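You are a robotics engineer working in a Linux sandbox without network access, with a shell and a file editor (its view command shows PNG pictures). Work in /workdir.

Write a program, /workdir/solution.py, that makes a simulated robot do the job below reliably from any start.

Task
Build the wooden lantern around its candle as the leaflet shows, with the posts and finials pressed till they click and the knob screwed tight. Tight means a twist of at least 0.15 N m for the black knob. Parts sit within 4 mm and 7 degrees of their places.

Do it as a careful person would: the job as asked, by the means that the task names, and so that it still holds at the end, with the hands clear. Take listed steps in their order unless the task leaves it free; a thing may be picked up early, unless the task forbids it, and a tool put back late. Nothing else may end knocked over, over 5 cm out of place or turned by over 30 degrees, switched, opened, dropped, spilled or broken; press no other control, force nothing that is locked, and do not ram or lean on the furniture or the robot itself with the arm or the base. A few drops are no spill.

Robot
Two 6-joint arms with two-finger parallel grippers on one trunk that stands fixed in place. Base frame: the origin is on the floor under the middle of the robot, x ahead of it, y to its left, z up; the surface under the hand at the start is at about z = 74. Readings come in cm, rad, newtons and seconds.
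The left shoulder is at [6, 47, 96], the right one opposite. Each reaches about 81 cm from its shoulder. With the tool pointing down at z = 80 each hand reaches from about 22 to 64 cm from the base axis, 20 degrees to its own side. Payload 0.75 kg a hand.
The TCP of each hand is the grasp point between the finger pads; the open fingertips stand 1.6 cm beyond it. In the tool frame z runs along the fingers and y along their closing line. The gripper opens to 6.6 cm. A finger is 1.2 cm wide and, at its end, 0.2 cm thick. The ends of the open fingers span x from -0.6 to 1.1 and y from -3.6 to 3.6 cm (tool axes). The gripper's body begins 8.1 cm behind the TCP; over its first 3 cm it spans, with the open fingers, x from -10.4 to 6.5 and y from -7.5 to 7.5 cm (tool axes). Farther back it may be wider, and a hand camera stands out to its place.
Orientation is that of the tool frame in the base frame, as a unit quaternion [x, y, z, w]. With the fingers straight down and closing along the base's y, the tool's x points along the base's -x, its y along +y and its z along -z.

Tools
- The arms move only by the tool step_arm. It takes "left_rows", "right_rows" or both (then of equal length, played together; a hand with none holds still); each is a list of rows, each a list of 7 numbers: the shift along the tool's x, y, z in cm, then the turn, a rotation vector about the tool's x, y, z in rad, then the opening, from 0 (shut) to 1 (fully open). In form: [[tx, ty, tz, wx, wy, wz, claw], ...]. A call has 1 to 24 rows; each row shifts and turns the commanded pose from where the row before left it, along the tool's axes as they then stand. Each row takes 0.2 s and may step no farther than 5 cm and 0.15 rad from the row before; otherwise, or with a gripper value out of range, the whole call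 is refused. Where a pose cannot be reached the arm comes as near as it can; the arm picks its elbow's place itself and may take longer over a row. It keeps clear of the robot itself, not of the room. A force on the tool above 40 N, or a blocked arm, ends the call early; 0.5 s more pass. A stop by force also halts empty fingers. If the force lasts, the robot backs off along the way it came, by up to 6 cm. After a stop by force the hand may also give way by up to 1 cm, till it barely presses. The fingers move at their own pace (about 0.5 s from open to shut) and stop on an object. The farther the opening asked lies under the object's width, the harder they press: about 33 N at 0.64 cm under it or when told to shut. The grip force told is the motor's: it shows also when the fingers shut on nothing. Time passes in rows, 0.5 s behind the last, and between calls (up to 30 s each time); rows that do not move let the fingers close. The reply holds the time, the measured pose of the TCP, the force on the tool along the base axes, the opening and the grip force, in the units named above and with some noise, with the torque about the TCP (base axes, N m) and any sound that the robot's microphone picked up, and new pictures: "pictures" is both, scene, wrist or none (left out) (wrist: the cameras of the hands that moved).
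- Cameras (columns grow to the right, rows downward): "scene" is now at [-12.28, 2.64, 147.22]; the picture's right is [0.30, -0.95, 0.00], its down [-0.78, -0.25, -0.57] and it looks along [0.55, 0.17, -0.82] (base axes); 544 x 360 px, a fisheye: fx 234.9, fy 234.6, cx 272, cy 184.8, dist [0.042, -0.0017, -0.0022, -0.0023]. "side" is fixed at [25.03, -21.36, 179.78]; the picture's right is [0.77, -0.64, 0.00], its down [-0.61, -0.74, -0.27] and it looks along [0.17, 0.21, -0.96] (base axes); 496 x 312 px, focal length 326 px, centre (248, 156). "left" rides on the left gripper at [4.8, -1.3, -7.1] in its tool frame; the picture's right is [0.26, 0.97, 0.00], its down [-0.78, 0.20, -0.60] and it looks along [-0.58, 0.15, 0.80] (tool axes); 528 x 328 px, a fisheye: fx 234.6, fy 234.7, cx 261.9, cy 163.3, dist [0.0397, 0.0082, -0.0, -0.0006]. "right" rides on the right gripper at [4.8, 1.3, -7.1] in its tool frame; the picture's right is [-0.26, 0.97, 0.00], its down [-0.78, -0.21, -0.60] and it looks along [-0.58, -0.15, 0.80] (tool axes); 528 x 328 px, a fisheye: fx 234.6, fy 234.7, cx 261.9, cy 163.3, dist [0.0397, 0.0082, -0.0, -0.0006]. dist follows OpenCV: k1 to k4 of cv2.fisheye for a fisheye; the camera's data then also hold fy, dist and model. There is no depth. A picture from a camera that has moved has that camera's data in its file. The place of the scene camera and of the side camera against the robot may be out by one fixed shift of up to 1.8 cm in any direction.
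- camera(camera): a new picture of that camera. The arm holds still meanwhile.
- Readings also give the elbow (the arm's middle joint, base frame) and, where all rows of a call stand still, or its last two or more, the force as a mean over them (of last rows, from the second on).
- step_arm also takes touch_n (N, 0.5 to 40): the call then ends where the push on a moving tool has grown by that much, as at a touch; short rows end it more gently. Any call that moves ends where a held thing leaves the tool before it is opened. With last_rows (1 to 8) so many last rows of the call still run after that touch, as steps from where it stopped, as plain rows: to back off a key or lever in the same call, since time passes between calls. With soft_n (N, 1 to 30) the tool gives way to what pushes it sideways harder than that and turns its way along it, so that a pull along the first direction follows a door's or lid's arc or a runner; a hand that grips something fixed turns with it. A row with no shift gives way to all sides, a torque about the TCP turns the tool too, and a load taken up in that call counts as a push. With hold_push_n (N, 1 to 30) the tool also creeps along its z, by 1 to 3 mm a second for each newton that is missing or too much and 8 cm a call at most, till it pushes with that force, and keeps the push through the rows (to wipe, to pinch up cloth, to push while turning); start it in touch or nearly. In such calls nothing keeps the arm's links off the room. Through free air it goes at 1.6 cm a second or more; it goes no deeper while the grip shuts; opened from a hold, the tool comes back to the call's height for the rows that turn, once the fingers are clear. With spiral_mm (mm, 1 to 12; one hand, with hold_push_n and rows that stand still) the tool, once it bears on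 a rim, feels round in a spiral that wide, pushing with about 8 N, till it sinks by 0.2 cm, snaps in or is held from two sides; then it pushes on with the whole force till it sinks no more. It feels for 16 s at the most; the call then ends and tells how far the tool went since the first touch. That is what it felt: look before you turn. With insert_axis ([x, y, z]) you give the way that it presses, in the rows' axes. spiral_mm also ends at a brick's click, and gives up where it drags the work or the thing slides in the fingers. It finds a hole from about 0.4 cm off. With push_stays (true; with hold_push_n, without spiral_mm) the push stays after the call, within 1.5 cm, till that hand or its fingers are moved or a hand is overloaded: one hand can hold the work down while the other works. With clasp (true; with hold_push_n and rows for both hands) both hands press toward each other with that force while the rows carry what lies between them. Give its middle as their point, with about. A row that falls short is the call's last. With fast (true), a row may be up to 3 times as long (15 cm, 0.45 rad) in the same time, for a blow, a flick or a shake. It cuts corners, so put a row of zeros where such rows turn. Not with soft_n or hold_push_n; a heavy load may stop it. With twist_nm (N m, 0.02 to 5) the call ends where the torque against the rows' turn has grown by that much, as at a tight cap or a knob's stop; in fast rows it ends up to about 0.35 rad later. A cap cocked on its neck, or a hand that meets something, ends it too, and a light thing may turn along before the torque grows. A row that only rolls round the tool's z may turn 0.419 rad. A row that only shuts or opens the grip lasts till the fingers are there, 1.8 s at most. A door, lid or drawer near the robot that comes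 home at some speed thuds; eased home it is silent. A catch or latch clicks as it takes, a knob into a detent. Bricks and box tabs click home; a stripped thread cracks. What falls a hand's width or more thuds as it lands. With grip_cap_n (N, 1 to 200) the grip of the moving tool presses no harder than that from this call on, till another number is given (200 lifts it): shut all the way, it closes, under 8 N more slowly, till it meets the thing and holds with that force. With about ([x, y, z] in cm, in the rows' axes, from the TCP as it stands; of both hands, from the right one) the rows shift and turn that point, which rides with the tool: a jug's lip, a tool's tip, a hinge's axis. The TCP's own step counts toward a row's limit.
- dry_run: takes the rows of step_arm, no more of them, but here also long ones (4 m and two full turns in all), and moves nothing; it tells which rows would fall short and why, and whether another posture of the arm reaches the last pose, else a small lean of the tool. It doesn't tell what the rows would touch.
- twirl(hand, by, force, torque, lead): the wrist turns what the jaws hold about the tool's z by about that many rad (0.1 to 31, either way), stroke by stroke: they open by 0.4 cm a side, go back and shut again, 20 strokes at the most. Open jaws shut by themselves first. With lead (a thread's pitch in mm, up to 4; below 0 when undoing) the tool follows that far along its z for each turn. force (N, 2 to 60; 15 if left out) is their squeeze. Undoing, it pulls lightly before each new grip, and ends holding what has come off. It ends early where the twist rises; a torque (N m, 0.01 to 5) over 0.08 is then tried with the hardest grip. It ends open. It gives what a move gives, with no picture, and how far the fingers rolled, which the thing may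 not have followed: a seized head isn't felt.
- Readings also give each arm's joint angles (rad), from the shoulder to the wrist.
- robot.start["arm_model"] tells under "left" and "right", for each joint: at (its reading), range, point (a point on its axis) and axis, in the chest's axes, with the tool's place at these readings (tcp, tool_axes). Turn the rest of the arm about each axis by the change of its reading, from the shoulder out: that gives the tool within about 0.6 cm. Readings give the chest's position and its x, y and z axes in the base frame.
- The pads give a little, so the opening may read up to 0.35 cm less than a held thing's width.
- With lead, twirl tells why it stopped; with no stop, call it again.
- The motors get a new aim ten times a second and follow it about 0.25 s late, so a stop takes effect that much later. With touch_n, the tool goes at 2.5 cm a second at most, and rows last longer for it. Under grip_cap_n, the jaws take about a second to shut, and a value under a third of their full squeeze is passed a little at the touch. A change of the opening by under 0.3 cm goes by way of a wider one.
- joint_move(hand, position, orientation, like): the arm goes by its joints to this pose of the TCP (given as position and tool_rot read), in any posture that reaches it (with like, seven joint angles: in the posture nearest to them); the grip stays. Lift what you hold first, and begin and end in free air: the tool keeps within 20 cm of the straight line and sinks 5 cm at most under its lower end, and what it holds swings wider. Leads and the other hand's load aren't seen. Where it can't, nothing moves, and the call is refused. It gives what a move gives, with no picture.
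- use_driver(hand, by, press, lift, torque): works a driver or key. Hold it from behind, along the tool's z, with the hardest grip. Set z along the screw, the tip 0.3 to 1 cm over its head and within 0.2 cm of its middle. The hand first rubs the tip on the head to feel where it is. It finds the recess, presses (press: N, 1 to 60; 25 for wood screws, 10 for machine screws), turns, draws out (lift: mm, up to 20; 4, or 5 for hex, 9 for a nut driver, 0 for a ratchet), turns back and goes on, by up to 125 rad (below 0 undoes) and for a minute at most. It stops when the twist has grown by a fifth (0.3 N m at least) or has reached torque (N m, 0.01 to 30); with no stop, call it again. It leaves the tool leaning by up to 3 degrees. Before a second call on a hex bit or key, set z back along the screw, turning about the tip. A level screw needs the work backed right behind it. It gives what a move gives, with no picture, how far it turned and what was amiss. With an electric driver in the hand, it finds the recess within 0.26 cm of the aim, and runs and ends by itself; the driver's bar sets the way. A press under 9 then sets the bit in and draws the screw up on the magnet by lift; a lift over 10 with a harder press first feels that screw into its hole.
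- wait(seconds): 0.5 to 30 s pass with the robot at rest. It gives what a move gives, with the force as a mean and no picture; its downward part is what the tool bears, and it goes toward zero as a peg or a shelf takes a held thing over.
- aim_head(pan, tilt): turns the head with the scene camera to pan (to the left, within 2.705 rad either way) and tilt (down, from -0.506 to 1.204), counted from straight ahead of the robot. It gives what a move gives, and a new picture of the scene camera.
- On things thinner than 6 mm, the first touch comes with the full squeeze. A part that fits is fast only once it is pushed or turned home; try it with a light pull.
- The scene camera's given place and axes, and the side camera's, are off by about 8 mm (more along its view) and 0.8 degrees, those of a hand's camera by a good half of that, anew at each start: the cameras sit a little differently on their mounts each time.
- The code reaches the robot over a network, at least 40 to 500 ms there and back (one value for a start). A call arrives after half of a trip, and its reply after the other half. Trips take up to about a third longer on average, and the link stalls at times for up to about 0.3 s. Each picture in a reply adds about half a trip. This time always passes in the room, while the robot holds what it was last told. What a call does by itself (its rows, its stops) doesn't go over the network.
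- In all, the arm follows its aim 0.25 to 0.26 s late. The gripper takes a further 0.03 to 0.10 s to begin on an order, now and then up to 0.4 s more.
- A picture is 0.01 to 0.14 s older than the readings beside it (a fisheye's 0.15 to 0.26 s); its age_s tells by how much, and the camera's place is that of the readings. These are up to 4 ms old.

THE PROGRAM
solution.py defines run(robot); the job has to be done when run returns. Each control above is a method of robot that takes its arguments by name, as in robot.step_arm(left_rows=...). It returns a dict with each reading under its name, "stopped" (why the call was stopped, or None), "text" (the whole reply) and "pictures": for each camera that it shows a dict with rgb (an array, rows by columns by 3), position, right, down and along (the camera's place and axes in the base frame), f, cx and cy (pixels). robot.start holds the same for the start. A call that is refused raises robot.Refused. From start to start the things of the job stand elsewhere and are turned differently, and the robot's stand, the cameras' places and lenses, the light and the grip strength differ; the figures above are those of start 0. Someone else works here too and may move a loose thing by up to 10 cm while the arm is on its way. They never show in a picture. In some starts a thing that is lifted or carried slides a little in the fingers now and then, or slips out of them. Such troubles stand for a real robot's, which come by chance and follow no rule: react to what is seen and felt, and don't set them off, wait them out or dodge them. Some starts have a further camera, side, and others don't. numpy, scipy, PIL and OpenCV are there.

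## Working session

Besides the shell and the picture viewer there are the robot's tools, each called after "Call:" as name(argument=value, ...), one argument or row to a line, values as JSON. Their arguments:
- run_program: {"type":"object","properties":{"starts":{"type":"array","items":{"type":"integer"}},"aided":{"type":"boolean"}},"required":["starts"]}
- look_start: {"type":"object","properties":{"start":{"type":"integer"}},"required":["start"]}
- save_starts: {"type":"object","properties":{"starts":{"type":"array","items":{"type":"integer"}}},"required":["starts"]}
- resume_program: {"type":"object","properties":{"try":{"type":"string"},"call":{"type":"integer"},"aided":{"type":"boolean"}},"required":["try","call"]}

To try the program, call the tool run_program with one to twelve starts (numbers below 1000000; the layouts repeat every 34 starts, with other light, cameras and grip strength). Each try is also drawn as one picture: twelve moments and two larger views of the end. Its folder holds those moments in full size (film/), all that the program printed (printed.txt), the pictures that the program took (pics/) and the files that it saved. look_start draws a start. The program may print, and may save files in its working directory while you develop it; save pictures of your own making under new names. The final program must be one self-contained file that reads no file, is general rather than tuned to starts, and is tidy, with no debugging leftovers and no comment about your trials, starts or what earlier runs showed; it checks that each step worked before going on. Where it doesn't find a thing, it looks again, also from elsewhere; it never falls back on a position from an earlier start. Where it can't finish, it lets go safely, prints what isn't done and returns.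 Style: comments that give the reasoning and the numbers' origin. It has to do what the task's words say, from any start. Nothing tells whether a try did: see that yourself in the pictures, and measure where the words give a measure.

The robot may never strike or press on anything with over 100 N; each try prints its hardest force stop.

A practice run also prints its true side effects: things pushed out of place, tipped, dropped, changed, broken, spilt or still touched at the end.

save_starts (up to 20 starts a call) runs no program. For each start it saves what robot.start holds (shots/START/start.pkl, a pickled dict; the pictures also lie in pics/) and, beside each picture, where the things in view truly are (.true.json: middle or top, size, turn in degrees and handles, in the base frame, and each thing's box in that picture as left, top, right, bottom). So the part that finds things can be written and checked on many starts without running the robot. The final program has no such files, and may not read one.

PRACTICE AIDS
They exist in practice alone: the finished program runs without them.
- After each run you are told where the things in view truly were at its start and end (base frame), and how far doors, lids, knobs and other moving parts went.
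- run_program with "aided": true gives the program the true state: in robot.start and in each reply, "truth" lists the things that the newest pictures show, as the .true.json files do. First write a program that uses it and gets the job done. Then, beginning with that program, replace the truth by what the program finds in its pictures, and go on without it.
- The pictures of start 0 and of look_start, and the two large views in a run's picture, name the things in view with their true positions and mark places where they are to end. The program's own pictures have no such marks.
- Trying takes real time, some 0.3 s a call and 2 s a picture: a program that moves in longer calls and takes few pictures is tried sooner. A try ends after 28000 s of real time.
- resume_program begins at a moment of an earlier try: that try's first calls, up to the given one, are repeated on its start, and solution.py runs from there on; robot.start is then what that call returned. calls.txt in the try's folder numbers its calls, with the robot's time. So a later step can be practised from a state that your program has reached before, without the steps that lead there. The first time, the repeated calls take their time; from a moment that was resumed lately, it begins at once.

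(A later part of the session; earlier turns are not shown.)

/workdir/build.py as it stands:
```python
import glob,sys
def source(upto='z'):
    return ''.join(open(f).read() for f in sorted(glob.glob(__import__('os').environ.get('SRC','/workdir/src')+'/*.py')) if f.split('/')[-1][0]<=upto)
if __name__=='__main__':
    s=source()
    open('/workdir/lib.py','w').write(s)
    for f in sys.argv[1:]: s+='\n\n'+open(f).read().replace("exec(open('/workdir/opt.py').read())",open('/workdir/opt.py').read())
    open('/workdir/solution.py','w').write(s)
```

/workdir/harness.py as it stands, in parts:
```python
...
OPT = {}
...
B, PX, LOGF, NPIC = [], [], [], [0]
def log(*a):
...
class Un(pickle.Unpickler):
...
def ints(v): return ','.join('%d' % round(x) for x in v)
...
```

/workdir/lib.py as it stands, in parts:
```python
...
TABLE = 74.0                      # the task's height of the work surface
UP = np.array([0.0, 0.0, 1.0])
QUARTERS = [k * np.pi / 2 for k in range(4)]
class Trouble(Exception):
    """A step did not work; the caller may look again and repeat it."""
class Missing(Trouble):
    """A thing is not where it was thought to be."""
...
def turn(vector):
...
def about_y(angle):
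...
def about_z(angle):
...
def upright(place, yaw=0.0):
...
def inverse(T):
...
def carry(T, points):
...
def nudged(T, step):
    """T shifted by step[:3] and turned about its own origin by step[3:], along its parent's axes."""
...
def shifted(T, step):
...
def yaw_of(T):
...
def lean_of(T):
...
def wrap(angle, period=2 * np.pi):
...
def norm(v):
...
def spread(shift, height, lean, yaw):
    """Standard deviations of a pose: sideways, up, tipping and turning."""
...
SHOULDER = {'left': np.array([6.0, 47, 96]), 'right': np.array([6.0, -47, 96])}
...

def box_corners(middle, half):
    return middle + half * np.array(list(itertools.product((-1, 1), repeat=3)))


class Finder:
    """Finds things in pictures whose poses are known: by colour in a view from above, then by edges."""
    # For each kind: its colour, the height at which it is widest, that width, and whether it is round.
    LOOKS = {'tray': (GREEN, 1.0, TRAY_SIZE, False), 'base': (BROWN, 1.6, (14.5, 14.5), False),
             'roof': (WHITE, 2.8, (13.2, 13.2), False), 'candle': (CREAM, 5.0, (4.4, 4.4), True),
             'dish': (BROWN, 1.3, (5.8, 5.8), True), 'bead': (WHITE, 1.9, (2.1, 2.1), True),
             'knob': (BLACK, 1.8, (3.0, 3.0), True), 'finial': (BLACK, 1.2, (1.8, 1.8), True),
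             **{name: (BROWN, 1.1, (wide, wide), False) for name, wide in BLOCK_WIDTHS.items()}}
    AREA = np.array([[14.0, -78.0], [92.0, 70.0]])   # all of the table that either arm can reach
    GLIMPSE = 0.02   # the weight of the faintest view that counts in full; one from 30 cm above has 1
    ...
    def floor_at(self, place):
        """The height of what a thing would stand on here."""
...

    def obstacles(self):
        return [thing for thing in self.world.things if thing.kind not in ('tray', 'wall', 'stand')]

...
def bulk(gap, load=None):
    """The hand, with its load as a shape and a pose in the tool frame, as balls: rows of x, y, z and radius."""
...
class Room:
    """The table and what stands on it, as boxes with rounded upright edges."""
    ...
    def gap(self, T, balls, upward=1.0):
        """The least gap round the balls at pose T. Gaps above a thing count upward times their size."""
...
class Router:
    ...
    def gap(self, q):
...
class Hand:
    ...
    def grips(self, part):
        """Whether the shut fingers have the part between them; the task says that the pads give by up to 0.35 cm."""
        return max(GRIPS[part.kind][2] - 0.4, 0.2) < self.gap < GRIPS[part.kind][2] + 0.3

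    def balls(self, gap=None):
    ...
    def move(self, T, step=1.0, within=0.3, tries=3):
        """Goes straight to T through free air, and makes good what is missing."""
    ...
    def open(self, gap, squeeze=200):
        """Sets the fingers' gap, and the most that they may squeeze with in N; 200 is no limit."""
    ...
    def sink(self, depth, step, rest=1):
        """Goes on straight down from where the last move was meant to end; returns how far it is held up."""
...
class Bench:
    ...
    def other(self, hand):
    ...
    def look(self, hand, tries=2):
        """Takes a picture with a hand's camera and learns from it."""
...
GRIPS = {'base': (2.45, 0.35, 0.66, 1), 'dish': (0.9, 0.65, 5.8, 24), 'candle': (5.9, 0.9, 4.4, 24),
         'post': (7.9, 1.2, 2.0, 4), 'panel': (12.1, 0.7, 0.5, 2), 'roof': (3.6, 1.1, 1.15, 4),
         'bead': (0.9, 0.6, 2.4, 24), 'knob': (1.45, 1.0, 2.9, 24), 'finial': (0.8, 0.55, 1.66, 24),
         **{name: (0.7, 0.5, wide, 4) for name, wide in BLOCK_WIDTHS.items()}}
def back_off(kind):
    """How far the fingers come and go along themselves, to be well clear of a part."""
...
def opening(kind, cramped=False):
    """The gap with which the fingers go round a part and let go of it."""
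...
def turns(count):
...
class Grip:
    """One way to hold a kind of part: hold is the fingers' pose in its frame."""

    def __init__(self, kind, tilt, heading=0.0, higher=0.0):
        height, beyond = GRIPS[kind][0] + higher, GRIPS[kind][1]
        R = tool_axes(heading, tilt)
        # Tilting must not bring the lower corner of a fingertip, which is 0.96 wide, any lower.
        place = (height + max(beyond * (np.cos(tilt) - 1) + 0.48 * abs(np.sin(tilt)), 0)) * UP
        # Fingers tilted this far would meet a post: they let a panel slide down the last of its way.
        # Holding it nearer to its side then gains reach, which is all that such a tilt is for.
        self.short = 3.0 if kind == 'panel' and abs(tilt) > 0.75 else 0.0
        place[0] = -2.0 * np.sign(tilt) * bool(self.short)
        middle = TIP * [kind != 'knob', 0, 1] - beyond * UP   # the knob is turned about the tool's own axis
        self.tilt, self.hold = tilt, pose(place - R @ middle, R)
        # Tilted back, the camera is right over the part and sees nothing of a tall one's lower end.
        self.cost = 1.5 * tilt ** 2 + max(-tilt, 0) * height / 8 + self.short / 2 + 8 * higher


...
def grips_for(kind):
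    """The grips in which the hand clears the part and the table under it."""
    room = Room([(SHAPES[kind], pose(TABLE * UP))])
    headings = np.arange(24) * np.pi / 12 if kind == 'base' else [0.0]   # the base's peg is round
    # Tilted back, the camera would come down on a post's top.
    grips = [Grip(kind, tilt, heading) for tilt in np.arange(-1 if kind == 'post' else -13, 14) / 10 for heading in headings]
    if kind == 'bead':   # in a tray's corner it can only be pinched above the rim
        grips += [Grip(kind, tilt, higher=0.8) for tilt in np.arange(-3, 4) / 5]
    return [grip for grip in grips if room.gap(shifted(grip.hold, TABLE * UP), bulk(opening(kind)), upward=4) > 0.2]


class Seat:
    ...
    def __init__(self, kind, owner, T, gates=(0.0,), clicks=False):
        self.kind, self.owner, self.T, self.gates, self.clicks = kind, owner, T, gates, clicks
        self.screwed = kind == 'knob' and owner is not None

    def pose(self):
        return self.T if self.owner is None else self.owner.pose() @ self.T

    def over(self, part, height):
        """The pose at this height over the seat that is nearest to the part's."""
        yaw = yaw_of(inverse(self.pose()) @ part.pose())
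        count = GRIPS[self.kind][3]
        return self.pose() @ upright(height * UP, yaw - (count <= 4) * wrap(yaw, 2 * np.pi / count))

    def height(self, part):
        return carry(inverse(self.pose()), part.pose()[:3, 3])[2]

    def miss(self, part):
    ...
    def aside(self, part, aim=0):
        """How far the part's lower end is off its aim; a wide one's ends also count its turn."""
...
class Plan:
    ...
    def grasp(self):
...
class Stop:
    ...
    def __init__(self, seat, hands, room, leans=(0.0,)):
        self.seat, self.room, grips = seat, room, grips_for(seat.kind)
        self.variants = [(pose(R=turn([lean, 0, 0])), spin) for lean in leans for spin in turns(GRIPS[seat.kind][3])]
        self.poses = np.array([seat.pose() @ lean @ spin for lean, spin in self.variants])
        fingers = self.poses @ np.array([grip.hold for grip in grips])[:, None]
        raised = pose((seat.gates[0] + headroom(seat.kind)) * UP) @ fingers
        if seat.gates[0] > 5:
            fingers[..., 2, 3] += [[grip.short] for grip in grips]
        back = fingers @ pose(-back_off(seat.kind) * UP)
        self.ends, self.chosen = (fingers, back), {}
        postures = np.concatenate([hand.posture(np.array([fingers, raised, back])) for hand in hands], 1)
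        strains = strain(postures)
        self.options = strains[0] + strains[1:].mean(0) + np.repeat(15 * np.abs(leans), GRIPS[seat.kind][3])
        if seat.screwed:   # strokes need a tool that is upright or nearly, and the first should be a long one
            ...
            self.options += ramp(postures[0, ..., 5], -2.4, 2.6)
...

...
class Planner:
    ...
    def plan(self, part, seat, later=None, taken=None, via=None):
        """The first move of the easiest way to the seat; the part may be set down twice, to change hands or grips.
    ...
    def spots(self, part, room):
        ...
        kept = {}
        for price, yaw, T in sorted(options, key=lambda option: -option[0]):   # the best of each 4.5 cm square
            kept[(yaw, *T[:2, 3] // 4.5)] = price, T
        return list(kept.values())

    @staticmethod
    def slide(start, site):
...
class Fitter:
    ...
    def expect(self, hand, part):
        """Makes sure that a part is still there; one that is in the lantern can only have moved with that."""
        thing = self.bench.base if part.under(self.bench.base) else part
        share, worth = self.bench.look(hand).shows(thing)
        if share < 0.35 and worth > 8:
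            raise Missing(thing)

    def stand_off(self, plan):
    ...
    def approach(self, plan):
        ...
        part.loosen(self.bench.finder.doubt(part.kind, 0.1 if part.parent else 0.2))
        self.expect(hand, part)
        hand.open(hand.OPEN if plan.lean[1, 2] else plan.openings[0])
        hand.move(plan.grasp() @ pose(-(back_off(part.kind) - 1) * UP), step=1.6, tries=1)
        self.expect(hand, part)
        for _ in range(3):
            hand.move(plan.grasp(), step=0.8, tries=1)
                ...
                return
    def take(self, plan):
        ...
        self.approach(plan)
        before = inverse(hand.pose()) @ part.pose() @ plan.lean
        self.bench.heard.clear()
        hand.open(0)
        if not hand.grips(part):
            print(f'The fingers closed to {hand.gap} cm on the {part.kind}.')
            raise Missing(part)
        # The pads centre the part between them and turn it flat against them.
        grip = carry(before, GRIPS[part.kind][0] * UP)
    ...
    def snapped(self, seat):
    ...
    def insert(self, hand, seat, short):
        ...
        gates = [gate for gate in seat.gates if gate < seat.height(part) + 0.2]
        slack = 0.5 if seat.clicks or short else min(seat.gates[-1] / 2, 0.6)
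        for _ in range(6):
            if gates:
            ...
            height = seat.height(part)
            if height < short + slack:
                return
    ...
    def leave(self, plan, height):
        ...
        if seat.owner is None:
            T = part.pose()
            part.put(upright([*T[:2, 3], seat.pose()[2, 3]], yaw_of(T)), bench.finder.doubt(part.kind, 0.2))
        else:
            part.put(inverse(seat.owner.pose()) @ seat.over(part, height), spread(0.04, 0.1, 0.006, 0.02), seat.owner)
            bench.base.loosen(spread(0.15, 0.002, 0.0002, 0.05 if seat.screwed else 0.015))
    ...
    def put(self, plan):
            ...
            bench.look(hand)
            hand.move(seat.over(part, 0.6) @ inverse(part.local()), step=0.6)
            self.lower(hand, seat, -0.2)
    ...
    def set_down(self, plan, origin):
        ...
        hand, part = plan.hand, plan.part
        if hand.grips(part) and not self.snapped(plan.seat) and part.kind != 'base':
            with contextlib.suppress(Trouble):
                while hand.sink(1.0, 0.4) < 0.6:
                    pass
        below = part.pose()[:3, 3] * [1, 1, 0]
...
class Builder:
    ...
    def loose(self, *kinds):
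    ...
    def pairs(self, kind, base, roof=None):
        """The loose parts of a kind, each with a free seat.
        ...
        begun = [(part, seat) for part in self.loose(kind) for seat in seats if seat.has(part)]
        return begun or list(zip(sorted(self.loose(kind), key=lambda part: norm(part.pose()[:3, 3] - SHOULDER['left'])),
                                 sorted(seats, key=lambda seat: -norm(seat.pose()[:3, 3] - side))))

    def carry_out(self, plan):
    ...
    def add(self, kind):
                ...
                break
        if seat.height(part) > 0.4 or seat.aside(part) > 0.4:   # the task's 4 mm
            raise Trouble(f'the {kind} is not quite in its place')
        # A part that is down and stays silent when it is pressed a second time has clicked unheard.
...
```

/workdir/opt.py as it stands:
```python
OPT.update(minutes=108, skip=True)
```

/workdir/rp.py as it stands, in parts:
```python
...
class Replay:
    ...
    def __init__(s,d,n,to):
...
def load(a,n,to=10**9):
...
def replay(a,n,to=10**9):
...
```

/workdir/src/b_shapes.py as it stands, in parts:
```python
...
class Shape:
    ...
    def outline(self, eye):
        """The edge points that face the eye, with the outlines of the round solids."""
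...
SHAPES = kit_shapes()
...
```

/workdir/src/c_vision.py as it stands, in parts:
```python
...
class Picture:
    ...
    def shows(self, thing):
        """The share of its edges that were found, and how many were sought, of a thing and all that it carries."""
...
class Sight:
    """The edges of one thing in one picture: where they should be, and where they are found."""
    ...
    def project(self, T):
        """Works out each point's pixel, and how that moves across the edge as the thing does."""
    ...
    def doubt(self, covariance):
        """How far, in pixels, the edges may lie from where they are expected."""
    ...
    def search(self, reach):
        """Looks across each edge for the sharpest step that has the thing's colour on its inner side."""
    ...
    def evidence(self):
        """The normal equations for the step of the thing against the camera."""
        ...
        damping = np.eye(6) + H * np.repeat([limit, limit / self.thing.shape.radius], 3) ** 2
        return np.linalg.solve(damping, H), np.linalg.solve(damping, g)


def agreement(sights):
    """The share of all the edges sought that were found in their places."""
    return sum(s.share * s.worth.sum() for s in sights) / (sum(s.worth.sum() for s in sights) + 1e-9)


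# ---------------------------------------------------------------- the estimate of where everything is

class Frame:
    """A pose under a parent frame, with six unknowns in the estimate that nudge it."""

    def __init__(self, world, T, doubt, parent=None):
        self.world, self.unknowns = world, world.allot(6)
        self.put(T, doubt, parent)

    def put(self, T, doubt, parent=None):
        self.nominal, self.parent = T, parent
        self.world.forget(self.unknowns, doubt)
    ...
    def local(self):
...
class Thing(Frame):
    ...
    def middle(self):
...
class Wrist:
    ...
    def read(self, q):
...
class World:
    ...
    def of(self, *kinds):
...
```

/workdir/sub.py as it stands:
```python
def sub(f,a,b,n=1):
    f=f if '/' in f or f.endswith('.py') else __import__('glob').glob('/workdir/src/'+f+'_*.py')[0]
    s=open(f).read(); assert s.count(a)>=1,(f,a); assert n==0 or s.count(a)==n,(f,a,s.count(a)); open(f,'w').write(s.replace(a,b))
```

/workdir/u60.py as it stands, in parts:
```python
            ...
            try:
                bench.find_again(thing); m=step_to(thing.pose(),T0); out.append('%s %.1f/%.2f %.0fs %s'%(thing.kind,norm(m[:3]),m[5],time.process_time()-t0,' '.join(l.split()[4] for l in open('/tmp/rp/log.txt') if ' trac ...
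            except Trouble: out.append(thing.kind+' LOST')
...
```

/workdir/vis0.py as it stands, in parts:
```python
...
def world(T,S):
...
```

```bash
cd /workdir && export OMP_NUM_THREADS=1 OPENBLAS_NUM_THREADS=1 && cp -r src /tmp/src_before_lying && grep -n "lean_of" src/*.py; cat > e1.py <<'EOF'
from sub import sub
# ---- lying finials
sub('d','''def box_corners(middle, half):
    return middle + half * np.array(list(itertools.product((-1, 1), repeat=3)))
''','''def box_corners(middle, half):
    return middle + half * np.array(list(itertools.product((-1, 1), repeat=3)))


def on_side(place, heading):
    """The pose of a finial that lies with its middle over the place and its dome towards the heading."""
    half = SHAPES['finial'].half
    return upright(place, heading) @ pose((-half[2], 0, half[0]), about_y(np.pi / 2))


def lies(T):
    return T[2, 2] < 0.5
''')
sub('d','''    def obstacles(self):
''','''    def tumbled(self, finial, pictures):
        """Tells whether a finial stands or lies otherwise than was thought, and if so corrects its pose.

        From afar it is a black blob either way; near pictures tell by the exact run of its outline.
        """
        place = finial.middle() * [1, 1, 0]
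        place[2] = self.floor_at(place)
        others = [(other.shape, other.pose()) for other in self.world.things if other is not finial]
        poses = [finial.pose(), pose(place)] + [on_side(place, heading) for heading in np.arange(24) * np.pi / 12]
        misfits = np.array([sum(Sight(picture, finial, T, others).misfit(T) for picture in pictures) for T in poses])
        best = misfits.argmin()
        if misfits[best] > 0.8 * misfits[0] or poses[best][:3, 2] @ poses[0][:3, 2] > 0.9:
            return False
        finial.put(poses[best], spread(0.25, 0.02, 0.003, 0.2))
        return True

    def obstacles(self):
''')
sub('c','''        return np.linalg.solve(damping, H), np.linalg.solve(damping, g)
''','''        return np.linalg.solve(damping, H), np.linalg.solve(damping, g)

    def misfit(self, T):
        """How far off the edges remain on average, in cm, when the thing is shifted from T to where it fits best."""
        worst = 0.12   # an edge that is farther off counts as missing
        if self.count < 10:
            return worst
        for reach in (6, 4, 2.5, 2.5):
            self.project(T)
            self.search(reach)
            H, g = self.evidence()
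            T = shifted(T, np.linalg.solve(H[:3, :3] + np.eye(3) / 0.4 ** 2, g[:3]))
        self.project(T)
        self.search(4)
        miss = ((self.found - self.spots) * self.across).sum(1)[self.hit]
        miss = abs(miss - np.median(miss)) if len(miss) else miss   # blur swells the whole outline alike
        scale = norm(self.picture.T[:3, 3] - T[:3, 3]) / self.picture.focus[0]
        return worst - np.maximum(worst - scale * miss, 0).sum() / self.count
''')
sub('h',"""'finial': (0.8, 0.55, 1.66, 24),""","""'finial': (0.92, 0.55, 1.66, 24),""")
sub('h','''    room = Room([(SHAPES[kind], pose(TABLE * UP))])
    headings = np.arange(24) * np.pi / 12 if kind == 'base' else [0.0]   # the base's peg is round
    # Tilted back, the camera would come down on a post's top.
    grips = [Grip(kind, tilt, heading) for tilt in np.arange(-1 if kind == 'post' else -13, 14) / 10 for heading in headings]
    if kind == 'bead':   # in a tray's corner it can only be pinched above the rim
        grips += [Grip(kind, tilt, higher=0.8) for tilt in np.arange(-3, 4) / 5]
    return [grip for grip in grips if room.gap(shifted(grip.hold, TABLE * UP), bulk(opening(kind)), upward=4) > 0.2]
''','''    rests, headings = [pose(TABLE * UP)], np.arange(24) * np.pi / 12 if kind == 'base' else [0.0]   # the base's peg is round
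    # Tilted back, the camera would come down on a post's top.
    grips = [Grip(kind, tilt, heading) for tilt in np.arange(-1 if kind == 'post' else -13, 14) / 10 for heading in headings]
    if kind == 'bead':   # in a tray's corner it can only be pinched above the rim
        grips += [Grip(kind, tilt, higher=0.8) for tilt in np.arange(-3, 4) / 5]
    if kind == 'finial':   # on its side it is held from across its axis
        rests += list(on_side(TABLE * UP, 0) @ turns(2))
        grips += [Grip(kind, sign * tilt) for sign in (-1, 1) for tilt in (1.4, 1.5, 1.7, 1.9)]
    return [grip for grip in grips
            if any(Room([(SHAPES[kind], T)]).gap(T @ grip.hold, bulk(opening(kind)), upward=4) > 0.2 for T in rests)]
''')
sub('h','''        self.screwed = kind == 'knob' and owner is not None

    def pose(self):
        return self.T if self.owner is None else self.owner.pose() @ self.T
''','''        self.screwed = kind == 'knob' and owner is not None
        self.slack = np.clip(gates[-1] / 2, 0.4, 0.6)   # a part that seems lower than this is past all that could hold it up

    def frame(self):
        return pose() if self.owner is None else self.owner.pose()

    def pose(self):
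        return self.frame() @ self.T
''')
sub('h','''        return self.pose() @ upright(height * UP, yaw - (count <= 4) * wrap(yaw, 2 * np.pi / count))

    def height(self, part):
        return carry(inverse(self.pose()), part.pose()[:3, 3])[2]
''','''        spin = about_z(yaw - (count <= 4) * wrap(yaw, 2 * np.pi / count))
        return self.frame() @ shifted(self.T @ pose(R=spin), height * UP)

    def height(self, part):
        return carry(inverse(self.frame()), part.pose()[:3, 3])[2] - self.T[2, 3]
''')
sub('h','''        self.variants = [(pose(R=turn([lean, 0, 0])), spin) for lean in leans for spin in turns(GRIPS[seat.kind][3])]
''','''        spins = turns(2 if lies(seat.pose()) else GRIPS[seat.kind][3])
        self.variants = [(pose(R=turn([lean, 0, 0])), spin) for lean in leans for spin in spins]
''')
sub('h','np.repeat(15 * np.abs(leans), GRIPS[seat.kind][3])','np.repeat(15 * np.abs(leans), len(spins))')
sub('h','''        for price, yaw, T in sorted(options, key=lambda option: -option[0]):   # the best of each 4.5 cm square
            kept[(yaw, *T[:2, 3] // 4.5)] = price, T
        return list(kept.values())
''','''        for price, yaw, T in sorted(options, key=lambda option: -option[0]):   # the best of each 4.5 cm square
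            kept[(yaw, *T[:2, 3] // 4.5)] = price, T
        headings = QUARTERS if lies(part.pose()) else ()   # what lies may be stood up, or laid down another way round
        return [*kept.values(), *((price, on_side(T[:3, 3], heading)) for price, T in kept.values() for heading in headings)]
''')
sub('i','''        share, worth = self.bench.look(hand).shows(thing)
        if share < 0.35 and worth > 8:
            raise Missing(thing)
''','''        picture = self.bench.look(hand)
        share, worth = picture.shows(thing)
        if share < 0.35 and worth > 8:
            raise Missing(thing)
        return picture
''')
sub('i','''        self.expect(hand, part)
        hand.open(hand.OPEN if plan.lean[1, 2] else plan.openings[0])
        hand.move(plan.grasp() @ pose(-(back_off(part.kind) - 1) * UP), step=1.6, tries=1)
        self.expect(hand, part)
''','''        pictures = [self.expect(hand, part)]
        hand.open(hand.OPEN if plan.lean[1, 2] else plan.openings[0])
        hand.move(plan.grasp() @ pose(-(back_off(part.kind) - 1) * UP), step=1.6, tries=1)
        pictures.append(self.expect(hand, part))
        if part.kind == 'finial' and part.parent is None and self.bench.finder.tumbled(part, pictures):
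            raise Trouble('the finial lies on its side' if lies(part.pose()) else 'the finial stands after all')
''')
sub('i','''        before = inverse(hand.pose()) @ part.pose() @ plan.lean
        self.bench.heard.clear()
        hand.open(0)
''','''        self.bench.heard.clear()
        if part.kind in ('finial', 'knob', 'bead'):   # fingers that strike a rounded part can squeeze it upwards
            hand.open(0, squeeze=6)
        hand.open(0)
        before = inverse(hand.pose()) @ part.pose() @ plan.lean
''')
sub('i','''        slack = 0.5 if seat.clicks or short else min(seat.gates[-1] / 2, 0.6)
''','')
sub('i','''if height < short + slack:''','''if height < short + seat.slack:''')
sub('i','''            T = part.pose()
            part.put(upright([*T[:2, 3], seat.pose()[2, 3]], yaw_of(T)), bench.finder.doubt(part.kind, 0.2))
''','''            part.put(nudged(seat.over(part, 0), seat.miss(part)), bench.finder.doubt(part.kind, 0.2))
''')
sub('i','''        if seat.height(part) > 0.4 or seat.aside(part) > 0.4:   # the task's 4 mm
''','''        if seat.height(part) > seat.slack or seat.aside(part) > 0.4:   # the task's 4 mm
''')
sub('i','''        self.bench.heard.clear()
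        self.fitted.append(part)
''','''        self.bench.heard.clear()
        part.put(inverse(seat.frame()) @ seat.over(part, 0), spread(0.04, 0.01, 0.004, 0.02), seat.owner)
        self.fitted.append(part)
''')
sub('i','''part.put(inverse(seat.owner.pose()) @ seat.over(part, height)''','''part.put(inverse(seat.frame()) @ seat.over(part, height)''')
sub('i','''        return begun or list(zip(sorted(self.loose(kind), key=lambda part: norm(part.pose()[:3, 3] - SHOULDER['left'])),
                                 sorted(seats, key=lambda seat: -norm(seat.pose()[:3, 3] - side))))
''','''        parts = sorted(self.loose(kind), key=lambda part: (lies(part.pose()), norm(part.pose()[:3, 3] - SHOULDER['left'])))
        return begun or list(zip(parts, sorted(seats, key=lambda seat: -norm(seat.pose()[:3, 3] - side))))
''')
sub('f','''< GRIPS[part.kind][2] + 0.3
''','''< GRIPS[part.kind][2] + 0.2
''')
sub('i','''        if hand.grips(part) and not self.snapped(plan.seat) and part.kind != 'base':
            with contextlib.suppress(Trouble):
                while hand.sink(1.0, 0.4) < 0.6:
''','''        if hand.gap > 0.2 and not self.snapped(plan.seat) and part.kind != 'base':
            with contextlib.suppress(Trouble):
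                while hand.sink(0.6, 0.3) < 0.45:
''')
sub('i','''hand.move(seat.over(part, 0.6) @ inverse(part.local()), step=0.6)''','''hand.move(seat.over(part, 0.6) @ inverse(part.local()), step=0.6, tries=2)''')
EOF
python e1.py && grep -n "QUARTERS =" src/*.py && python build.py harness.py && cat u74.py 2>/dev/null | head -30; ls /tmp/fin | head -50
```

```text
src/a_geometry.py:92:def lean_of(T):
src/a_geometry.py:23:QUARTERS = [k * np.pi / 2 for k in range(4)]
# collects survey and approach pictures of finials by replaying run 025
from rp import *
import rp
exec(open('/workdir/exp/opt_squeeze.py').read()); OPT['t0']=time.time(); OPT['minutes']=999
def checkpoint(*a): pass
def save(name,obj):
    with open(f'/tmp/fin/{name}.pkl','wb') as f: Pk(f).dump(obj)
def got(r,f,kinds,pictures,*a): OPT['pics']=pictures
hook(Finder,'find',None,got)
hook(Bench,'survey',None,lambda r,b: save(A+'_survey',(B[0],OPT['pics'])))
def expected(r,f,hand,part):
    OPT['near']=OPT.get('near',[])[-1:]+[SEEN[PX[0].n]]; OPT['k']=OPT.get('k',0)+1
    if norm(hand.pose()[:3,3]-part.middle())<4: save(f'{A}_near{PX[0].n}',(B[0],part,OPT['near']))
    for n in list(SEEN)[:-2]: del SEEN[n]
hook(Fitter,'expect',None,expected)
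for A in sys.argv[1:]:
    d=rd(A+':25'); os.makedirs('/tmp/rp'+A,exist_ok=True); os.chdir('/tmp/rp'+A); LOGF[:]=[open('log.txt','w')]; DOTS=open('dots.pkl','wb'); B[:]=[]; SEEN.clear()
    rp.DOTS=DOTS; PX[:]=[Proxy(Replay(d,0,10**9),0)]; B.append(Builder(PX[0])); o,ap=Hand.open,Fitter.approach
    try: squeeze_experiment(B[0])
    except Done as e: print(A,PX[0].n,e)
    Hand.open,Fitter.approach=o,ap; print(A,'done',PX[0].n,flush=True)
100_near140.pkl
100_near226.pkl
100_near317.pkl
100_near41.pkl
100_survey.pkl
101_near133.pkl
101_near216.pkl
101_near296.pkl
101_near44.pkl
101_survey.pkl
109_near131.pkl
109_near212.pkl
109_near42.pkl
109_survey.pkl
113_near137.pkl
113_near219.pkl
113_near302.pkl
113_near48.pkl
113_survey.pkl
92_near145.pkl
92_near229.pkl
92_near315.pkl
92_near59.pkl
92_survey.pkl
93_near127.pkl
93_near212.pkl
93_near296.pkl
93_near42.pkl
93_survey.pkl
94_near123.pkl
94_near204.pkl
94_near285.pkl
94_near41.pkl
94_survey.pkl
95_near122.pkl
95_near207.pkl
95_near293.pkl
95_near41.pkl
95_survey.pkl
96_near140.pkl
96_near222.pkl
96_near302.pkl
96_near60.pkl
96_survey.pkl
97_near139.pkl
97_near221.pkl
97_near303.pkl
97_near56.pkl
97_survey.pkl
98_near129.pkl
```

```bash
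cd /workdir && export OMP_NUM_THREADS=1 OPENBLAS_NUM_THREADS=1 && python - <<'EOF'
from sub import sub
sub('a','''def lean_of(T):
    return np.arccos(np.clip(T[2, 2], -1, 1))


''','')
EOF
python build.py harness.py; cat > u76.py <<'EOF'
from rp import *
PX[:]=[None]
n=0
for fn in sorted(glob.glob('/tmp/fin/*_near*')):
    b,part,near=Un(open(fn,'rb')).load()
    r=b.bench.finder.tumbled(part,near); n+=1
    if r: print(fn,r,part.pose()[:3,3],part.pose()[:3,2], b.bench.finder.tumbled(part,near))
print(n,[round(g.tilt,1) for g in grips_for('finial')])
EOF
python u76.py; python lg.py 90 '=====' 40 | tail -8
```

```text
/tmp/fin/109_near212.pkl True [ 68.85 -40.51  74.83] [0.26 0.97 0.  ] False
/tmp/fin/113_near219.pkl True [ 25.29 -14.99  74.83] [-0.71 -0.71  0.  ] False
46 [-1.3, -1.2, -1.1, -1.0, -0.9, -0.8, -0.7, -0.6, -0.5, -0.4, -0.3, -0.2, -0.1, 0.0, 0.1, 0.2, 0.3, 0.4, 0.5, 0.6, 0.7, 0.8, 0.9, 1.0, 1.1, 1.2, 1.3, -1.4, -1.5, -1.7, -1.9, 1.4, 1.5, 1.7, 1.9]
67 shut 4.38 200
69 l .75 medi .94/69 in 3,-1,-1 LOW roof .17/70
72 l .83 medi .89/69 miss 11,-16,147/-1,-2,4 in 4,-6,-8
74 sink .70 up .12 miss 0,-9,2/-2,-3,2
75 sink .11 up .21 miss 2,-10,1/-2,-4,2
79 l .89 medi .95/85 off [-.09 -.04 -2.94]
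79 left medium block miss 6,-14,1/0,0,6
79 plan knob left cost 5.2 tilt .5 open 4.3 lean .00 [65.27 19.53 73.99] -> [53.5 22.96 74.] q [1.04 .96 -.09 .65 .16] [.96 1.11 .51 1.19 -1.9]
```

```bash
cd /workdir && export OMP_NUM_THREADS=1 OPENBLAS_NUM_THREADS=1 && grep -h "===== \(finial\|knob\|end\)" runs/023_start90/log.txt runs/023_start80/log.txt runs/023_start85/log.txt; grep -h "plan finial" runs/023_start*/log.txt | cut -c1-150 | head -60
```

```text
[702 1433s] ===== knob cpu 225 min 39
[830 1733s] ===== finial cpu 247 min 49
[857 1828s] ===== finial cpu 302 min 52
[888 1891s] ===== finial cpu 310 min 54
[902 1924s] ===== finial cpu 316 min 55
[1050 2137s] ===== finial cpu 378 min 66
[1081 2243s] ===== finial cpu 404 min 68
[1116 2350s] ===== finial cpu 429 min 70
[1154 2455s] ===== finial cpu 450 min 72
[1195 2581s] ===== finial cpu 476 min 75
[1227 2650s] ===== end cpu 484 min 77
[782 1787s] ===== knob cpu 224 min 47
[798 1835s] ===== knob cpu 229 min 47
[938 2190s] ===== finial cpu 245 min 59
[970 2303s] ===== finial cpu 306 min 62
[1001 2381s] ===== finial cpu 315 min 65
[1046 2486s] ===== finial cpu 329 min 68
[1062 2519s] ===== finial cpu 335 min 69
[1101 2605s] ===== finial cpu 344 min 71
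[1124 2673s] ===== end cpu 352 min 73
[700 1283s] ===== knob cpu 197 min 37
[850 1581s] ===== finial cpu 213 min 47
[904 1690s] ===== finial cpu 234 min 50
[930 1739s] ===== finial cpu 243 min 52
[1140 1981s] ===== finial cpu 294 min 64
[1172 2028s] ===== finial cpu 302 min 66
[1213 2111s] ===== finial cpu 317 min 68
[1234 2170s] ===== end cpu 328 min 70
[107 284s] plan finial left cost 7.8 tilt 0.5 open 3.1 lean 0.00 [45.43 -6.1  74.01] -> [40.   18.86 74.  ] q [ 1.05  0.95  0.08  0.66 -0.27] [ 0.86  
[938 2190s] plan finial left cost 2.0 tilt -0.2 open 3.1 lean 0.00 [40.17 18.65 74.  ] -> [40.14 11.54 90.64] q [ 0.59  1.82 -0.33  0.64 -1.96] [ 0.39
[970 2303s] plan finial right cost 2.2 tilt -0.5 open 3.1 lean 0.00 [ 35.96 -15.69  74.53] -> [29.57 11.61 90.64] q [0.92 1.22 0.17 1.47 0.38] [ 0.73 
[1001 2381s] plan finial right cost 1.9 tilt 0.4 open 3.1 lean 0.00 [ 38.08 -36.38  74.53] -> [40.21  1.1  90.61] q [ 0.52  2.01 -0.48  0.88  2.44] [ 
[1046 2486s] plan finial right cost 3.0 tilt 0.4 open 3.1 lean 0.00 [40.09  1.12 90.73] -> [40.08  1.14 90.62] q [ 0.61  1.17  0.02  0.96 -0.14] [ 0.6
[1062 2519s] plan finial right cost 1.8 tilt 0.2 open 3.1 lean 0.00 [ 39.82 -45.46  74.01] -> [29.65  1.06 90.62] q [ 0.49  2.04  0.16  0.77 -2.52] [ 
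[1101 2605s] plan finial left cost 2.9 tilt 0.1 open 3.1 lean 0.00 [29.76  1.15 90.72] -> [29.74  1.17 90.62] q [ 0.54  1.25 -0.02  1.27 -0.33] [ 0.56
[878 1721s] plan finial right cost 3.4 tilt -0.5 open 3.1 lean 0.00 [ 25.71 -37.29  74.04] -> [36.04  4.32 90.6 ] q [0.46 2.22 0.22 0.94 0.18] [0.72 1
[908 1794s] plan finial right cost 1.8 tilt -0.2 open 3.1 lean 0.00 [ 35.61 -43.76  74.53] -> [25.67  5.61 90.55] q [ 0.42  2.13 -0.    0.79 -0.09] [ 
[941 1858s] plan finial right cost 1.9 tilt -0.1 open 3.1 lean 0.00 [ 37.07 -51.96  73.99] -> [34.78 -6.12 90.6 ] q [0.42 2.14 0.05 0.68 0.1 ] [ 0.51 
[967 1917s] plan finial right cost 1.8 tilt -0.1 open 3.1 lean 0.00 [ 35.38 -58.36  74.01] -> [24.39 -4.84 90.55] q [ 0.42  2.14  0.02  0.68 -0.07] [ 
[72 221s] plan finial left cost 6.9 tilt -0.2 open 3.1 lean 0.00 [25.91 -3.43 74.  ] -> [26.5  18.14 74.  ] q [ 0.91  1.14 -0.22  1.11 -1.53] [ 0.54  
[986 2274s] plan finial left cost 1.9 tilt -0.2 open 3.1 lean 0.00 [26.47 18.28 74.01] -> [36.63  6.11 90.57] q [ 0.47  2.05 -0.3   0.71 -1.09] [ 0.46
[1023 2416s] plan finial right cost 2.2 tilt 0.4 open 3.1 lean 0.00 [ 51.8  -12.6   74.02] -> [26.38  8.14 90.56] q [ 0.85  1.32  0.42  0.69 -1.08] [ 
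[1050 2482s] plan finial right cost 2.2 tilt -0.2 open 3.1 lean 0.00 [ 30.21 -39.37  74.48] -> [34.69 -4.17 90.59] q [ 0.34  2.31  0.01  0.66 -0.01] [
[1074 2541s] plan finial right cost 1.9 tilt -0.3 open 3.1 lean 0.00 [ 28.76 -47.2   74.01] -> [24.4  -2.19 90.55] q [ 0.37  2.33 -0.01  0.72 -0.04] [
[56 174s] plan finial left cost 7.3 tilt -0.3 open 3.1 lean 0.00 [31.86 -0.16 74.  ] -> [38.5  14.04 74.5 ] q [ 0.92  1.18 -0.36  1.13 -1.3 ] [0.74 1.
[77 232s] plan finial right cost 6.2 tilt 0.0 open 3.1 lean 0.00 [32.21 -6.07 74.01] -> [ 32.5  -14.43  74.  ] q [0.75 1.49 0.04 0.91 1.32] [0.59 1.82
[931 1952s] plan finial left cost 2.6 tilt -0.2 open 3.1 lean 0.00 [38.46 14.03 74.46] -> [41.71  4.59 90.64] q [ 0.67  1.62 -0.28  0.9  -1.3 ] [ 0.59
[968 2055s] plan finial left cost 2.9 tilt 0.2 open 3.1 lean 0.00 [41.68  4.53 90.74] -> [41.68  4.55 90.64] q [ 0.6   1.13 -0.13  1.25  0.61] [ 0.61 
[983 2087s] plan finial right cost 2.2 tilt 0.4 open 3.1 lean 0.00 [ 32.58 -14.45  74.  ] -> [31.32  5.68 90.59] q [ 0.66  1.73  0.51  0.96 -2.17] [ 0
[1014 2158s] plan finial right cost 2.1 tilt 0.1 open 3.1 lean 0.00 [ 53.67 -51.97  74.5 ] -> [40.59 -5.86 90.61] q [ 0.71  1.54 -0.09  0.9   1.63] [0
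[1043 2223s] plan finial right cost 1.8 tilt -0.1 open 3.1 lean 0.00 [ 36.37 -58.6   74.01] -> [30.26 -4.79 90.55] q [ 0.44  2.12  0.03  0.69 -0.04] [
[804 1474s] plan finial left cost 5.3 tilt 0.3 open 3.1 lean 0.00 [ 30.5  -10.61  74.  ] -> [41.53 11.19 90.6 ] q [ 1.06  0.86 -0.11  0.93  0.51] [ 0.
[840 1594s] plan finial right cost 2.8 tilt -0.6 open 3.1 lean 0.00 [ 30.23 -28.5   74.03] -> [31.07 11.98 90.58] q [0.69 1.77 0.01 1.29 0.09] [ 0.72 
[866 1658s] plan finial right cost 2.0 tilt -0.4 open 3.1 lean 0.00 [ 29.86 -34.24  74.  ] -> [40.78  0.7  90.63] q [0.5  2.09 0.04 0.96 0.15] [0.64 1
[895 1731s] plan finial right cost 1.9 tilt 0.2 open 3.1 lean 0.00 [ 48.71 -41.11  74.  ] -> [30.26  1.35 90.62] q [ 0.65  1.69  0.18  0.92 -2.16] [ 0
[934 1803s] plan finial right cost 2.9 tilt 0.2 open 3.1 lean 0.00 [30.49  1.42 90.73] -> [30.48  1.44 90.59] q [ 0.6   1.15  0.09  1.26 -0.71] [ 0.57
[850 1581s] plan finial right cost 9.2 tilt 0.6 open 3.1 lean 0.00 [57.21 -5.6  74.02] -> [53.5   1.42 74.  ] q [ 1.03  1.03 -0.48  0.6   0.96] [ 1.08
[873 1633s] plan finial left cost 3.4 tilt -0.6 open 3.1 lean 0.00 [53.6   1.52 74.  ] -> [40.32  8.98 90.62] q [ 1.08  0.92 -0.56  0.73 -2.16] [ 0.32
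[904 1690s] plan finial right cost 6.0 tilt 0.4 open 3.1 lean 0.00 [ 59.99 -20.92  74.49] -> [29.89  9.65 90.59] q [ 0.89  1.22 -0.28  0.7   0.83] [ 0
[930 1739s] plan finial right cost 2.6 tilt 0.2 open 3.1 lean 0.00 [ 37.21 -36.33  74.53] -> [39.69 -1.42 90.59] q [ 0.42  2.13 -0.27  0.69  2.35] [ 0
[1140 1981s] plan finial right cost 3.1 tilt 0.3 open 3.1 lean 0.00 [ 37.77 -36.44  74.5 ] -> [39.76 -1.28 90.59] q [ 0.46  2.07 -0.36  0.79  2.48] [0
[1172 2028s] plan finial right cost 1.9 tilt 0.0 open 3.1 lean 0.00 [ 47.71 -44.01  73.99] -> [29.3  -0.76 90.58] q [0.58 1.81 0.02 0.75 1.49] [ 0.6  
[1213 2111s] plan finial right cost 2.9 tilt 0.1 open 3.1 lean 0.00 [29.33 -0.83 90.72] -> [29.32 -0.84 90.57] q [ 0.54  1.25 -0.02  1.27  0.49] [0.53
[772 1488s] plan finial right cost 6.9 tilt 0.8 open 3.1 lean 0.00 [ 41.31 -13.51  74.03] -> [35.22  9.14 90.58] q [ 0.79  1.67  1.13  0.93 -2.31] [ 0
[808 1605s] plan finial left cost 2.9 tilt 0.0 open 3.1 lean 0.00 [35.26  9.14 90.58] -> [35.27  9.14 90.58] q [ 0.46  1.37 -0.02  1.3   1.99] [ 0.46 
[823 1650s] plan finial right cost 2.4 tilt -0.5 open 3.1 lean 0.00 [ 25.61 -25.39  73.99] -> [24.87  9.3  90.56] q [ 0.62  1.87  0.02  1.18 -0.07] [ 
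[855 1710s] plan finial left cost 2.9 tilt 0.0 open 3.1 lean 0.00 [24.82  9.22 90.68] -> [24.79  9.22 90.55] q [ 0.28  1.66 -0.01  1.2   2.04] [ 0.28 
[872 1754s] plan finial right cost 2.2 tilt 0.2 open 3.1 lean 0.00 [ 36.89 -31.91  74.48] -> [35.15 -1.31 90.59] q [ 0.5   1.98 -0.19  0.85  2.42] [ 0
[900 1810s] plan finial right cost 1.8 tilt 0.1 open 3.1 lean 0.00 [ 53.53 -31.55  74.53] -> [24.67 -1.18 90.58] q [ 0.75  1.44 -0.04  0.88  0.27] [ 0
[35 97s] plan finial left cost 7.5 tilt 0.4 open 3.1 lean 0.00 [38.46 -7.47 74.  ] -> [38.5  13.34 74.5 ] q [ 0.99  1.03 -0.04  0.71  0.11] [ 0.88  1.
[906 1990s] plan finial left cost 2.7 tilt 0.4 open 3.1 lean 0.00 [38.21 13.58 74.47] -> [41.72  0.29 90.6 ] q [ 0.82  1.34 -0.37  1.22  2.45] [ 0.61 
[934 2055s] plan finial right cost 2.0 tilt -0.2 open 3.1 lean 0.00 [ 48.57 -15.53  73.99] -> [31.58  2.79 90.56] q [0.77 1.44 0.23 0.72 2.32] [ 0.62 
[960 2142s] plan finial right cost 4.1 tilt -0.2 open 3.1 lean 0.00 [ 30.78 -38.15  74.03] -> [39.2  -9.91 90.58] q [0.36 2.29 0.13 0.61 0.25] [0.48 1
[991 2211s] plan finial right cost 1.8 tilt -0.3 open 3.1 lean 0.00 [ 28.44 -48.72  74.02] -> [29.04 -7.38 90.56] q [ 0.35  2.35  0.01  0.67 -0.01] [ 
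[834 1631s] plan finial right cost 3.6 tilt -0.5 open 3.1 lean 0.00 [ 32.26 -15.82  74.01] -> [42.15 -0.27 90.58] q [0.58 1.96 0.78 0.74 1.09] [0.72 1
[862 1692s] plan finial right cost 1.8 tilt -0.2 open 3.1 lean 0.00 [ 31.38 -36.73  74.01] -> [31.94  1.81 90.56] q [0.39 2.23 0.01 0.73 0.15] [ 0.6  
[887 1743s] plan finial right cost 1.7 tilt 0.1 open 3.1 lean 0.00 [ 37.63 -47.88  74.51] -> [ 40.16 -10.48  90.58] q [ 0.39  2.18  0.09  0.66 -2.45] 
[912 1793s] plan finial right cost 3.5 tilt 0.2 open 3.1 lean 0.00 [ 64.84 -38.76  74.5 ] -> [29.89 -8.43 90.56] q [ 0.97  1.02 -0.06  0.97  0.24] [ 0
[824 1516s] plan finial right cost 7.1 tilt 0.8 open 3.1 lean 0.00 [ 38.85 -41.59  74.52] -> [35.24  9.49 90.6 ] q [ 0.66  1.94 -0.73  1.15  2.61] [ 0
[854 1594s] plan finial right cost 2.2 tilt -0.5 open 3.1 lean 0.00 [ 31.19 -46.43  74.01] -> [24.78  9.52 90.55] q [0.51 2.13 0.22 0.98 0.19] [ 0.59 
[878 1648s] plan finial right cost 1.9 tilt 0.2 open 3.1 lean 0.00 [ 50.71 -46.94  74.  ] -> [35.17 -1.02 90.59] q [ 0.72  1.54  0.15  1.03 -2.53] [ 0
[902 1698s] plan finial right cost 1.7 tilt 0.0 open 3.1 lean 0.00 [ 56.95 -48.47  74.02] -> [24.74 -0.96 90.56] q [ 0.82  1.32 -0.    0.99 -0.06] [ 0
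[830 1733s] plan finial left cost 3.7 tilt 0.6 open 3.1 lean 0.00 [63.59 11.37 74.01] -> [40.45 14.21 90.62] q [ 1.09  0.9   0.01  0.56 -0.02] [ 0.57 
[857 1828s] plan finial right cost 2.7 tilt -0.6 open 3.1 lean 0.00 [ 28.96 -26.16  74.02] -> [30.01 14.12 90.62] q [0.68 1.8  0.17 1.22 0.26] [ 0.76 
[888 1891s] plan finial right cost 2.1 tilt 0.4 open 3.1 lean 0.00 [ 34.37 -37.26  74.02] -> [40.53  3.74 90.61] q [ 0.47  2.15  0.4   0.81 -2.54] [ 0
[904 1927s] plan finial right cost 2.2 tilt 0.4 open 3.1 lean 0.00 [ 34.23 -37.34  74.  ] -> [40.52  3.77 90.61] q [ 0.47  2.15  0.4   0.81 -2.54] [ 0
[1068 2212s] plan finial right cost 3.1 tilt 0.4 open 3.1 lean 0.00 [40.44  3.46 90.62] -> [40.44  3.46 90.62] q [ 0.68  1.05 -0.09  1.    0.19] [ 0.6
[1099 2313s] plan finial right cost 3.7 tilt -0.5 open 3.1 lean 0.00 [40.74  3.53 91.01] -> [40.48  3.46 90.61] q [ 0.63  1.17 -0.3   0.89 -2.54] [0.6
```

```bash
cd /workdir && export OMP_NUM_THREADS=1 OPENBLAS_NUM_THREADS=1 && cat > u77.py <<'EOF'
from rp import *
def go(a,cp,place,heading):
    b=load(a,cp); os.chdir('/workdir')
    part=b.loose('finial')[0]; roof=b.world.of('roof')[0]
    p=np.array([*place,0.]); p[2]=b.bench.finder.floor_at(p)
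    part.put(on_side(p,heading),b.bench.finder.doubt('finial',.2)); out=[]; t0=time.time()
    for _ in range(4):
        part,seat=b.pairs('finial',b.bench.base,roof)[0]
        try: plan=b.planner.plan(part,seat)
        except Trouble as t: out.append('FAIL'); break
        g=plan.grasp(); e=plan.goal@plan.hold
        out.append('%s c%.1f t%.1f (%.1f %.1f) %s'%(plan.hand.side[0],OPT['cost'],plan.grip.tilt,np.arccos(-g[2,2]),np.arccos(-e[2,2]),'pin' if plan.seat is seat else ('lie' if lies(plan.goal) else 'up')+ints(plan.goal[:2,3])))
        if plan.seat is seat: break
        part.put(plan.goal,b.bench.finder.doubt('finial',.2))
    print(a,place,'%.0f'%np.degrees(heading),' | '.join(out),'%.0fs'%(time.time()-t0),flush=True)
for place,hs in (((68.6,-41),(75,0,180)),((24.7,-15.6),(225,45,315)),((34.3,-37.3),(0,90,180,270)),((55,-20),(0,135))):
    for h in hs: go(sys.argv[1],int(sys.argv[2]),place,np.radians(h))
EOF
python u77.py 85:23 1172 > /tmp/a.txt & python u77.py 80:23 1062 > /tmp/b.txt; wait; cat /tmp/a.txt /tmp/b.txt
```

```text
85:23 (68.6, -41) 75 FAIL 3s
85:23 (68.6, -41) 0 r c16.9 t1.9 (0.3 0.3) lie58,-46 | r c5.0 t-0.8 (0.8 0.8) pin 17s
85:23 (68.6, -41) 180 r c5.8 t-1.1 (0.5 1.1) pin 2s
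85:23 (24.7, -15.6) 225 FAIL 2s
85:23 (24.7, -15.6) 45 r c7.3 t-1.0 (0.6 1.0) pin 3s
85:23 (24.7, -15.6) 315 r c5.6 t-0.9 (0.7 0.9) pin 3s
85:23 (34.3, -37.3) 0 r c6.4 t1.0 (0.6 1.0) pin 3s
85:23 (34.3, -37.3) 90 FAIL 3s
85:23 (34.3, -37.3) 180 r c11.0 t1.5 (0.1 1.5) pin 2s
85:23 (34.3, -37.3) 270 FAIL 3s
85:23 (55, -20) 0 r c8.8 t1.5 (0.1 1.5) pin 2s
85:23 (55, -20) 135 r c8.9 t1.4 (0.2 1.4) pin 3s
80:23 (68.6, -41) 75 FAIL 2s
80:23 (68.6, -41) 0 r c16.8 t1.9 (0.3 0.3) lie44,-33 | r c4.4 t-0.7 (0.9 0.7) pin 19s
80:23 (68.6, -41) 180 r c5.9 t-1.1 (0.5 1.1) pin 2s
80:23 (24.7, -15.6) 225 FAIL 2s
80:23 (24.7, -15.6) 45 r c5.3 t1.0 (0.6 1.0) pin 3s
80:23 (24.7, -15.6) 315 r c5.5 t-0.9 (0.7 0.9) pin 3s
80:23 (34.3, -37.3) 0 FAIL 3s
80:23 (34.3, -37.3) 90 FAIL 3s
80:23 (34.3, -37.3) 180 FAIL 2s
80:23 (34.3, -37.3) 270 FAIL 3s
80:23 (55, -20) 0 r c9.2 t1.5 (0.1 1.5) pin 2s
80:23 (55, -20) 135 r c8.3 t1.4 (0.2 1.4) pin 3s
```

```bash
cd /workdir && export OMP_NUM_THREADS=1 OPENBLAS_NUM_THREADS=1 && python - <<'EOF'
from sub import sub
sub('h','''    def __init__(self, kind, tilt, heading=0.0, higher=0.0):
        height, beyond = GRIPS[kind][0] + higher, GRIPS[kind][1]
''','''    def __init__(self, kind, tilt, heading=0.0, higher=0.0, shallower=0.0):
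        height, beyond = GRIPS[kind][0] + higher, GRIPS[kind][1] - shallower
''')
sub('h','''self.short / 2 + 8 * higher''','''self.short / 2 + 8 * (higher + shallower)''')
sub('h','''        grips += [Grip(kind, sign * tilt) for sign in (-1, 1) for tilt in (1.4, 1.5, 1.7, 1.9)]
''','''        grips += [Grip(kind, sign * tilt, shallower=less) for sign in (-1, 1) for tilt in (1.45, 1.7, 2.0, 2.3) for less in (0, 0.25)]
''')
sub('h','''        spins = turns(2 if lies(seat.pose()) else GRIPS[seat.kind][3])
''','''        spins = [spin for spin in turns(GRIPS[seat.kind][3]) if abs((seat.pose() @ spin)[2, 1]) < 0.4]   # the pads close about level
''')
EOF
cat > u78.py <<'EOF'
from rp import *
b,S=replay('90:23',888,898)
part=OPT['focus']; print(part.pose()[:3,3],part.pose()[:3,2])
print([(t.kind,t.pose()[:3,3].round(1)) for t in b.world.of('tray','finial')], [yaw_of(t.pose()) for t in b.world.of('tray')])
print(open('/tmp/rp/log.txt').read()[-900:])
EOF
python u78.py; sed -i 's/for place,hs in .*/for place,hs in (((68.6,-41),(75,105)),((24.7,-15.6),(225,180)),((40,-25),(0,90,180,270))):/' u77.py; python u77.py 85:23 1172
```

```text
Trouble: the finial lies on its side
stopped 896 Done('diverged at 897: step_arm / camera')
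[ 35.14 -37.08  74.83] [-0.97 -0.26  0.  ]
[('tray', array([49.8, 41.6, 74. ])), ('tray', array([ 48.3, -19. ,  74. ])), ('finial', array([40.5, 14.2, 90.7])), ('finial', array([ 51.7, -36.4,  74. ])), ('finial', array([30. , 14.1, 90.6])), ('finial', array([ 35.1, -37.1,  74.8]))] [0.018552569345646995, 0.005891336564985685]
[888 0s] ===== finial cpu 1 min 29965254
[888 0s] plan finial right cost 1.8 tilt 0.4 open 3.1 lean 0.00 [ 34.37 -37.26  74.02] -> [40.53  3.74 90.61] q [ 0.46  2.15  0.4   0.81 -2.54] [ 0.69  1.04  0.01  1.   -0.07]
[892 1910s] look r 0.75 fini 0.62/19 off [  0.18  -0.11 -11.03]
[895 1914s] look r 0.66 fini 0.61/31 off [ 0.16 -0.04 -2.31]
[895 1914s]  X  new Trouble('the finial lies on its side') < step add carry_out transfer begin take approach

85:23 (68.6, -41) 75 r c16.7 t-1.4 (0.3 1.4) pin 8s
85:23 (68.6, -41) 105 r c11.4 t1.4 (0.3 1.5) pin 4s
85:23 (24.7, -15.6) 225 r c18.2 t-1.7 (0.3 0.1) lie38,-18 | r c5.1 t-0.9 (0.7 0.9) pin 30s
85:23 (24.7, -15.6) 180 r c17.1 t2.0 (0.4 0.4) lie46,-28 | r c4.7 t-0.7 (0.9 0.7) pin 30s
85:23 (40, -25) 0 r c5.0 t0.9 (0.7 0.9) pin 4s
85:23 (40, -25) 90 r c5.3 t1.0 (0.6 1.0) pin 4s
85:23 (40, -25) 180 r c6.6 t1.4 (0.1 1.5) pin 4s
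85:23 (40, -25) 270 r c5.4 t-0.7 (0.9 0.7) pin 5s
```

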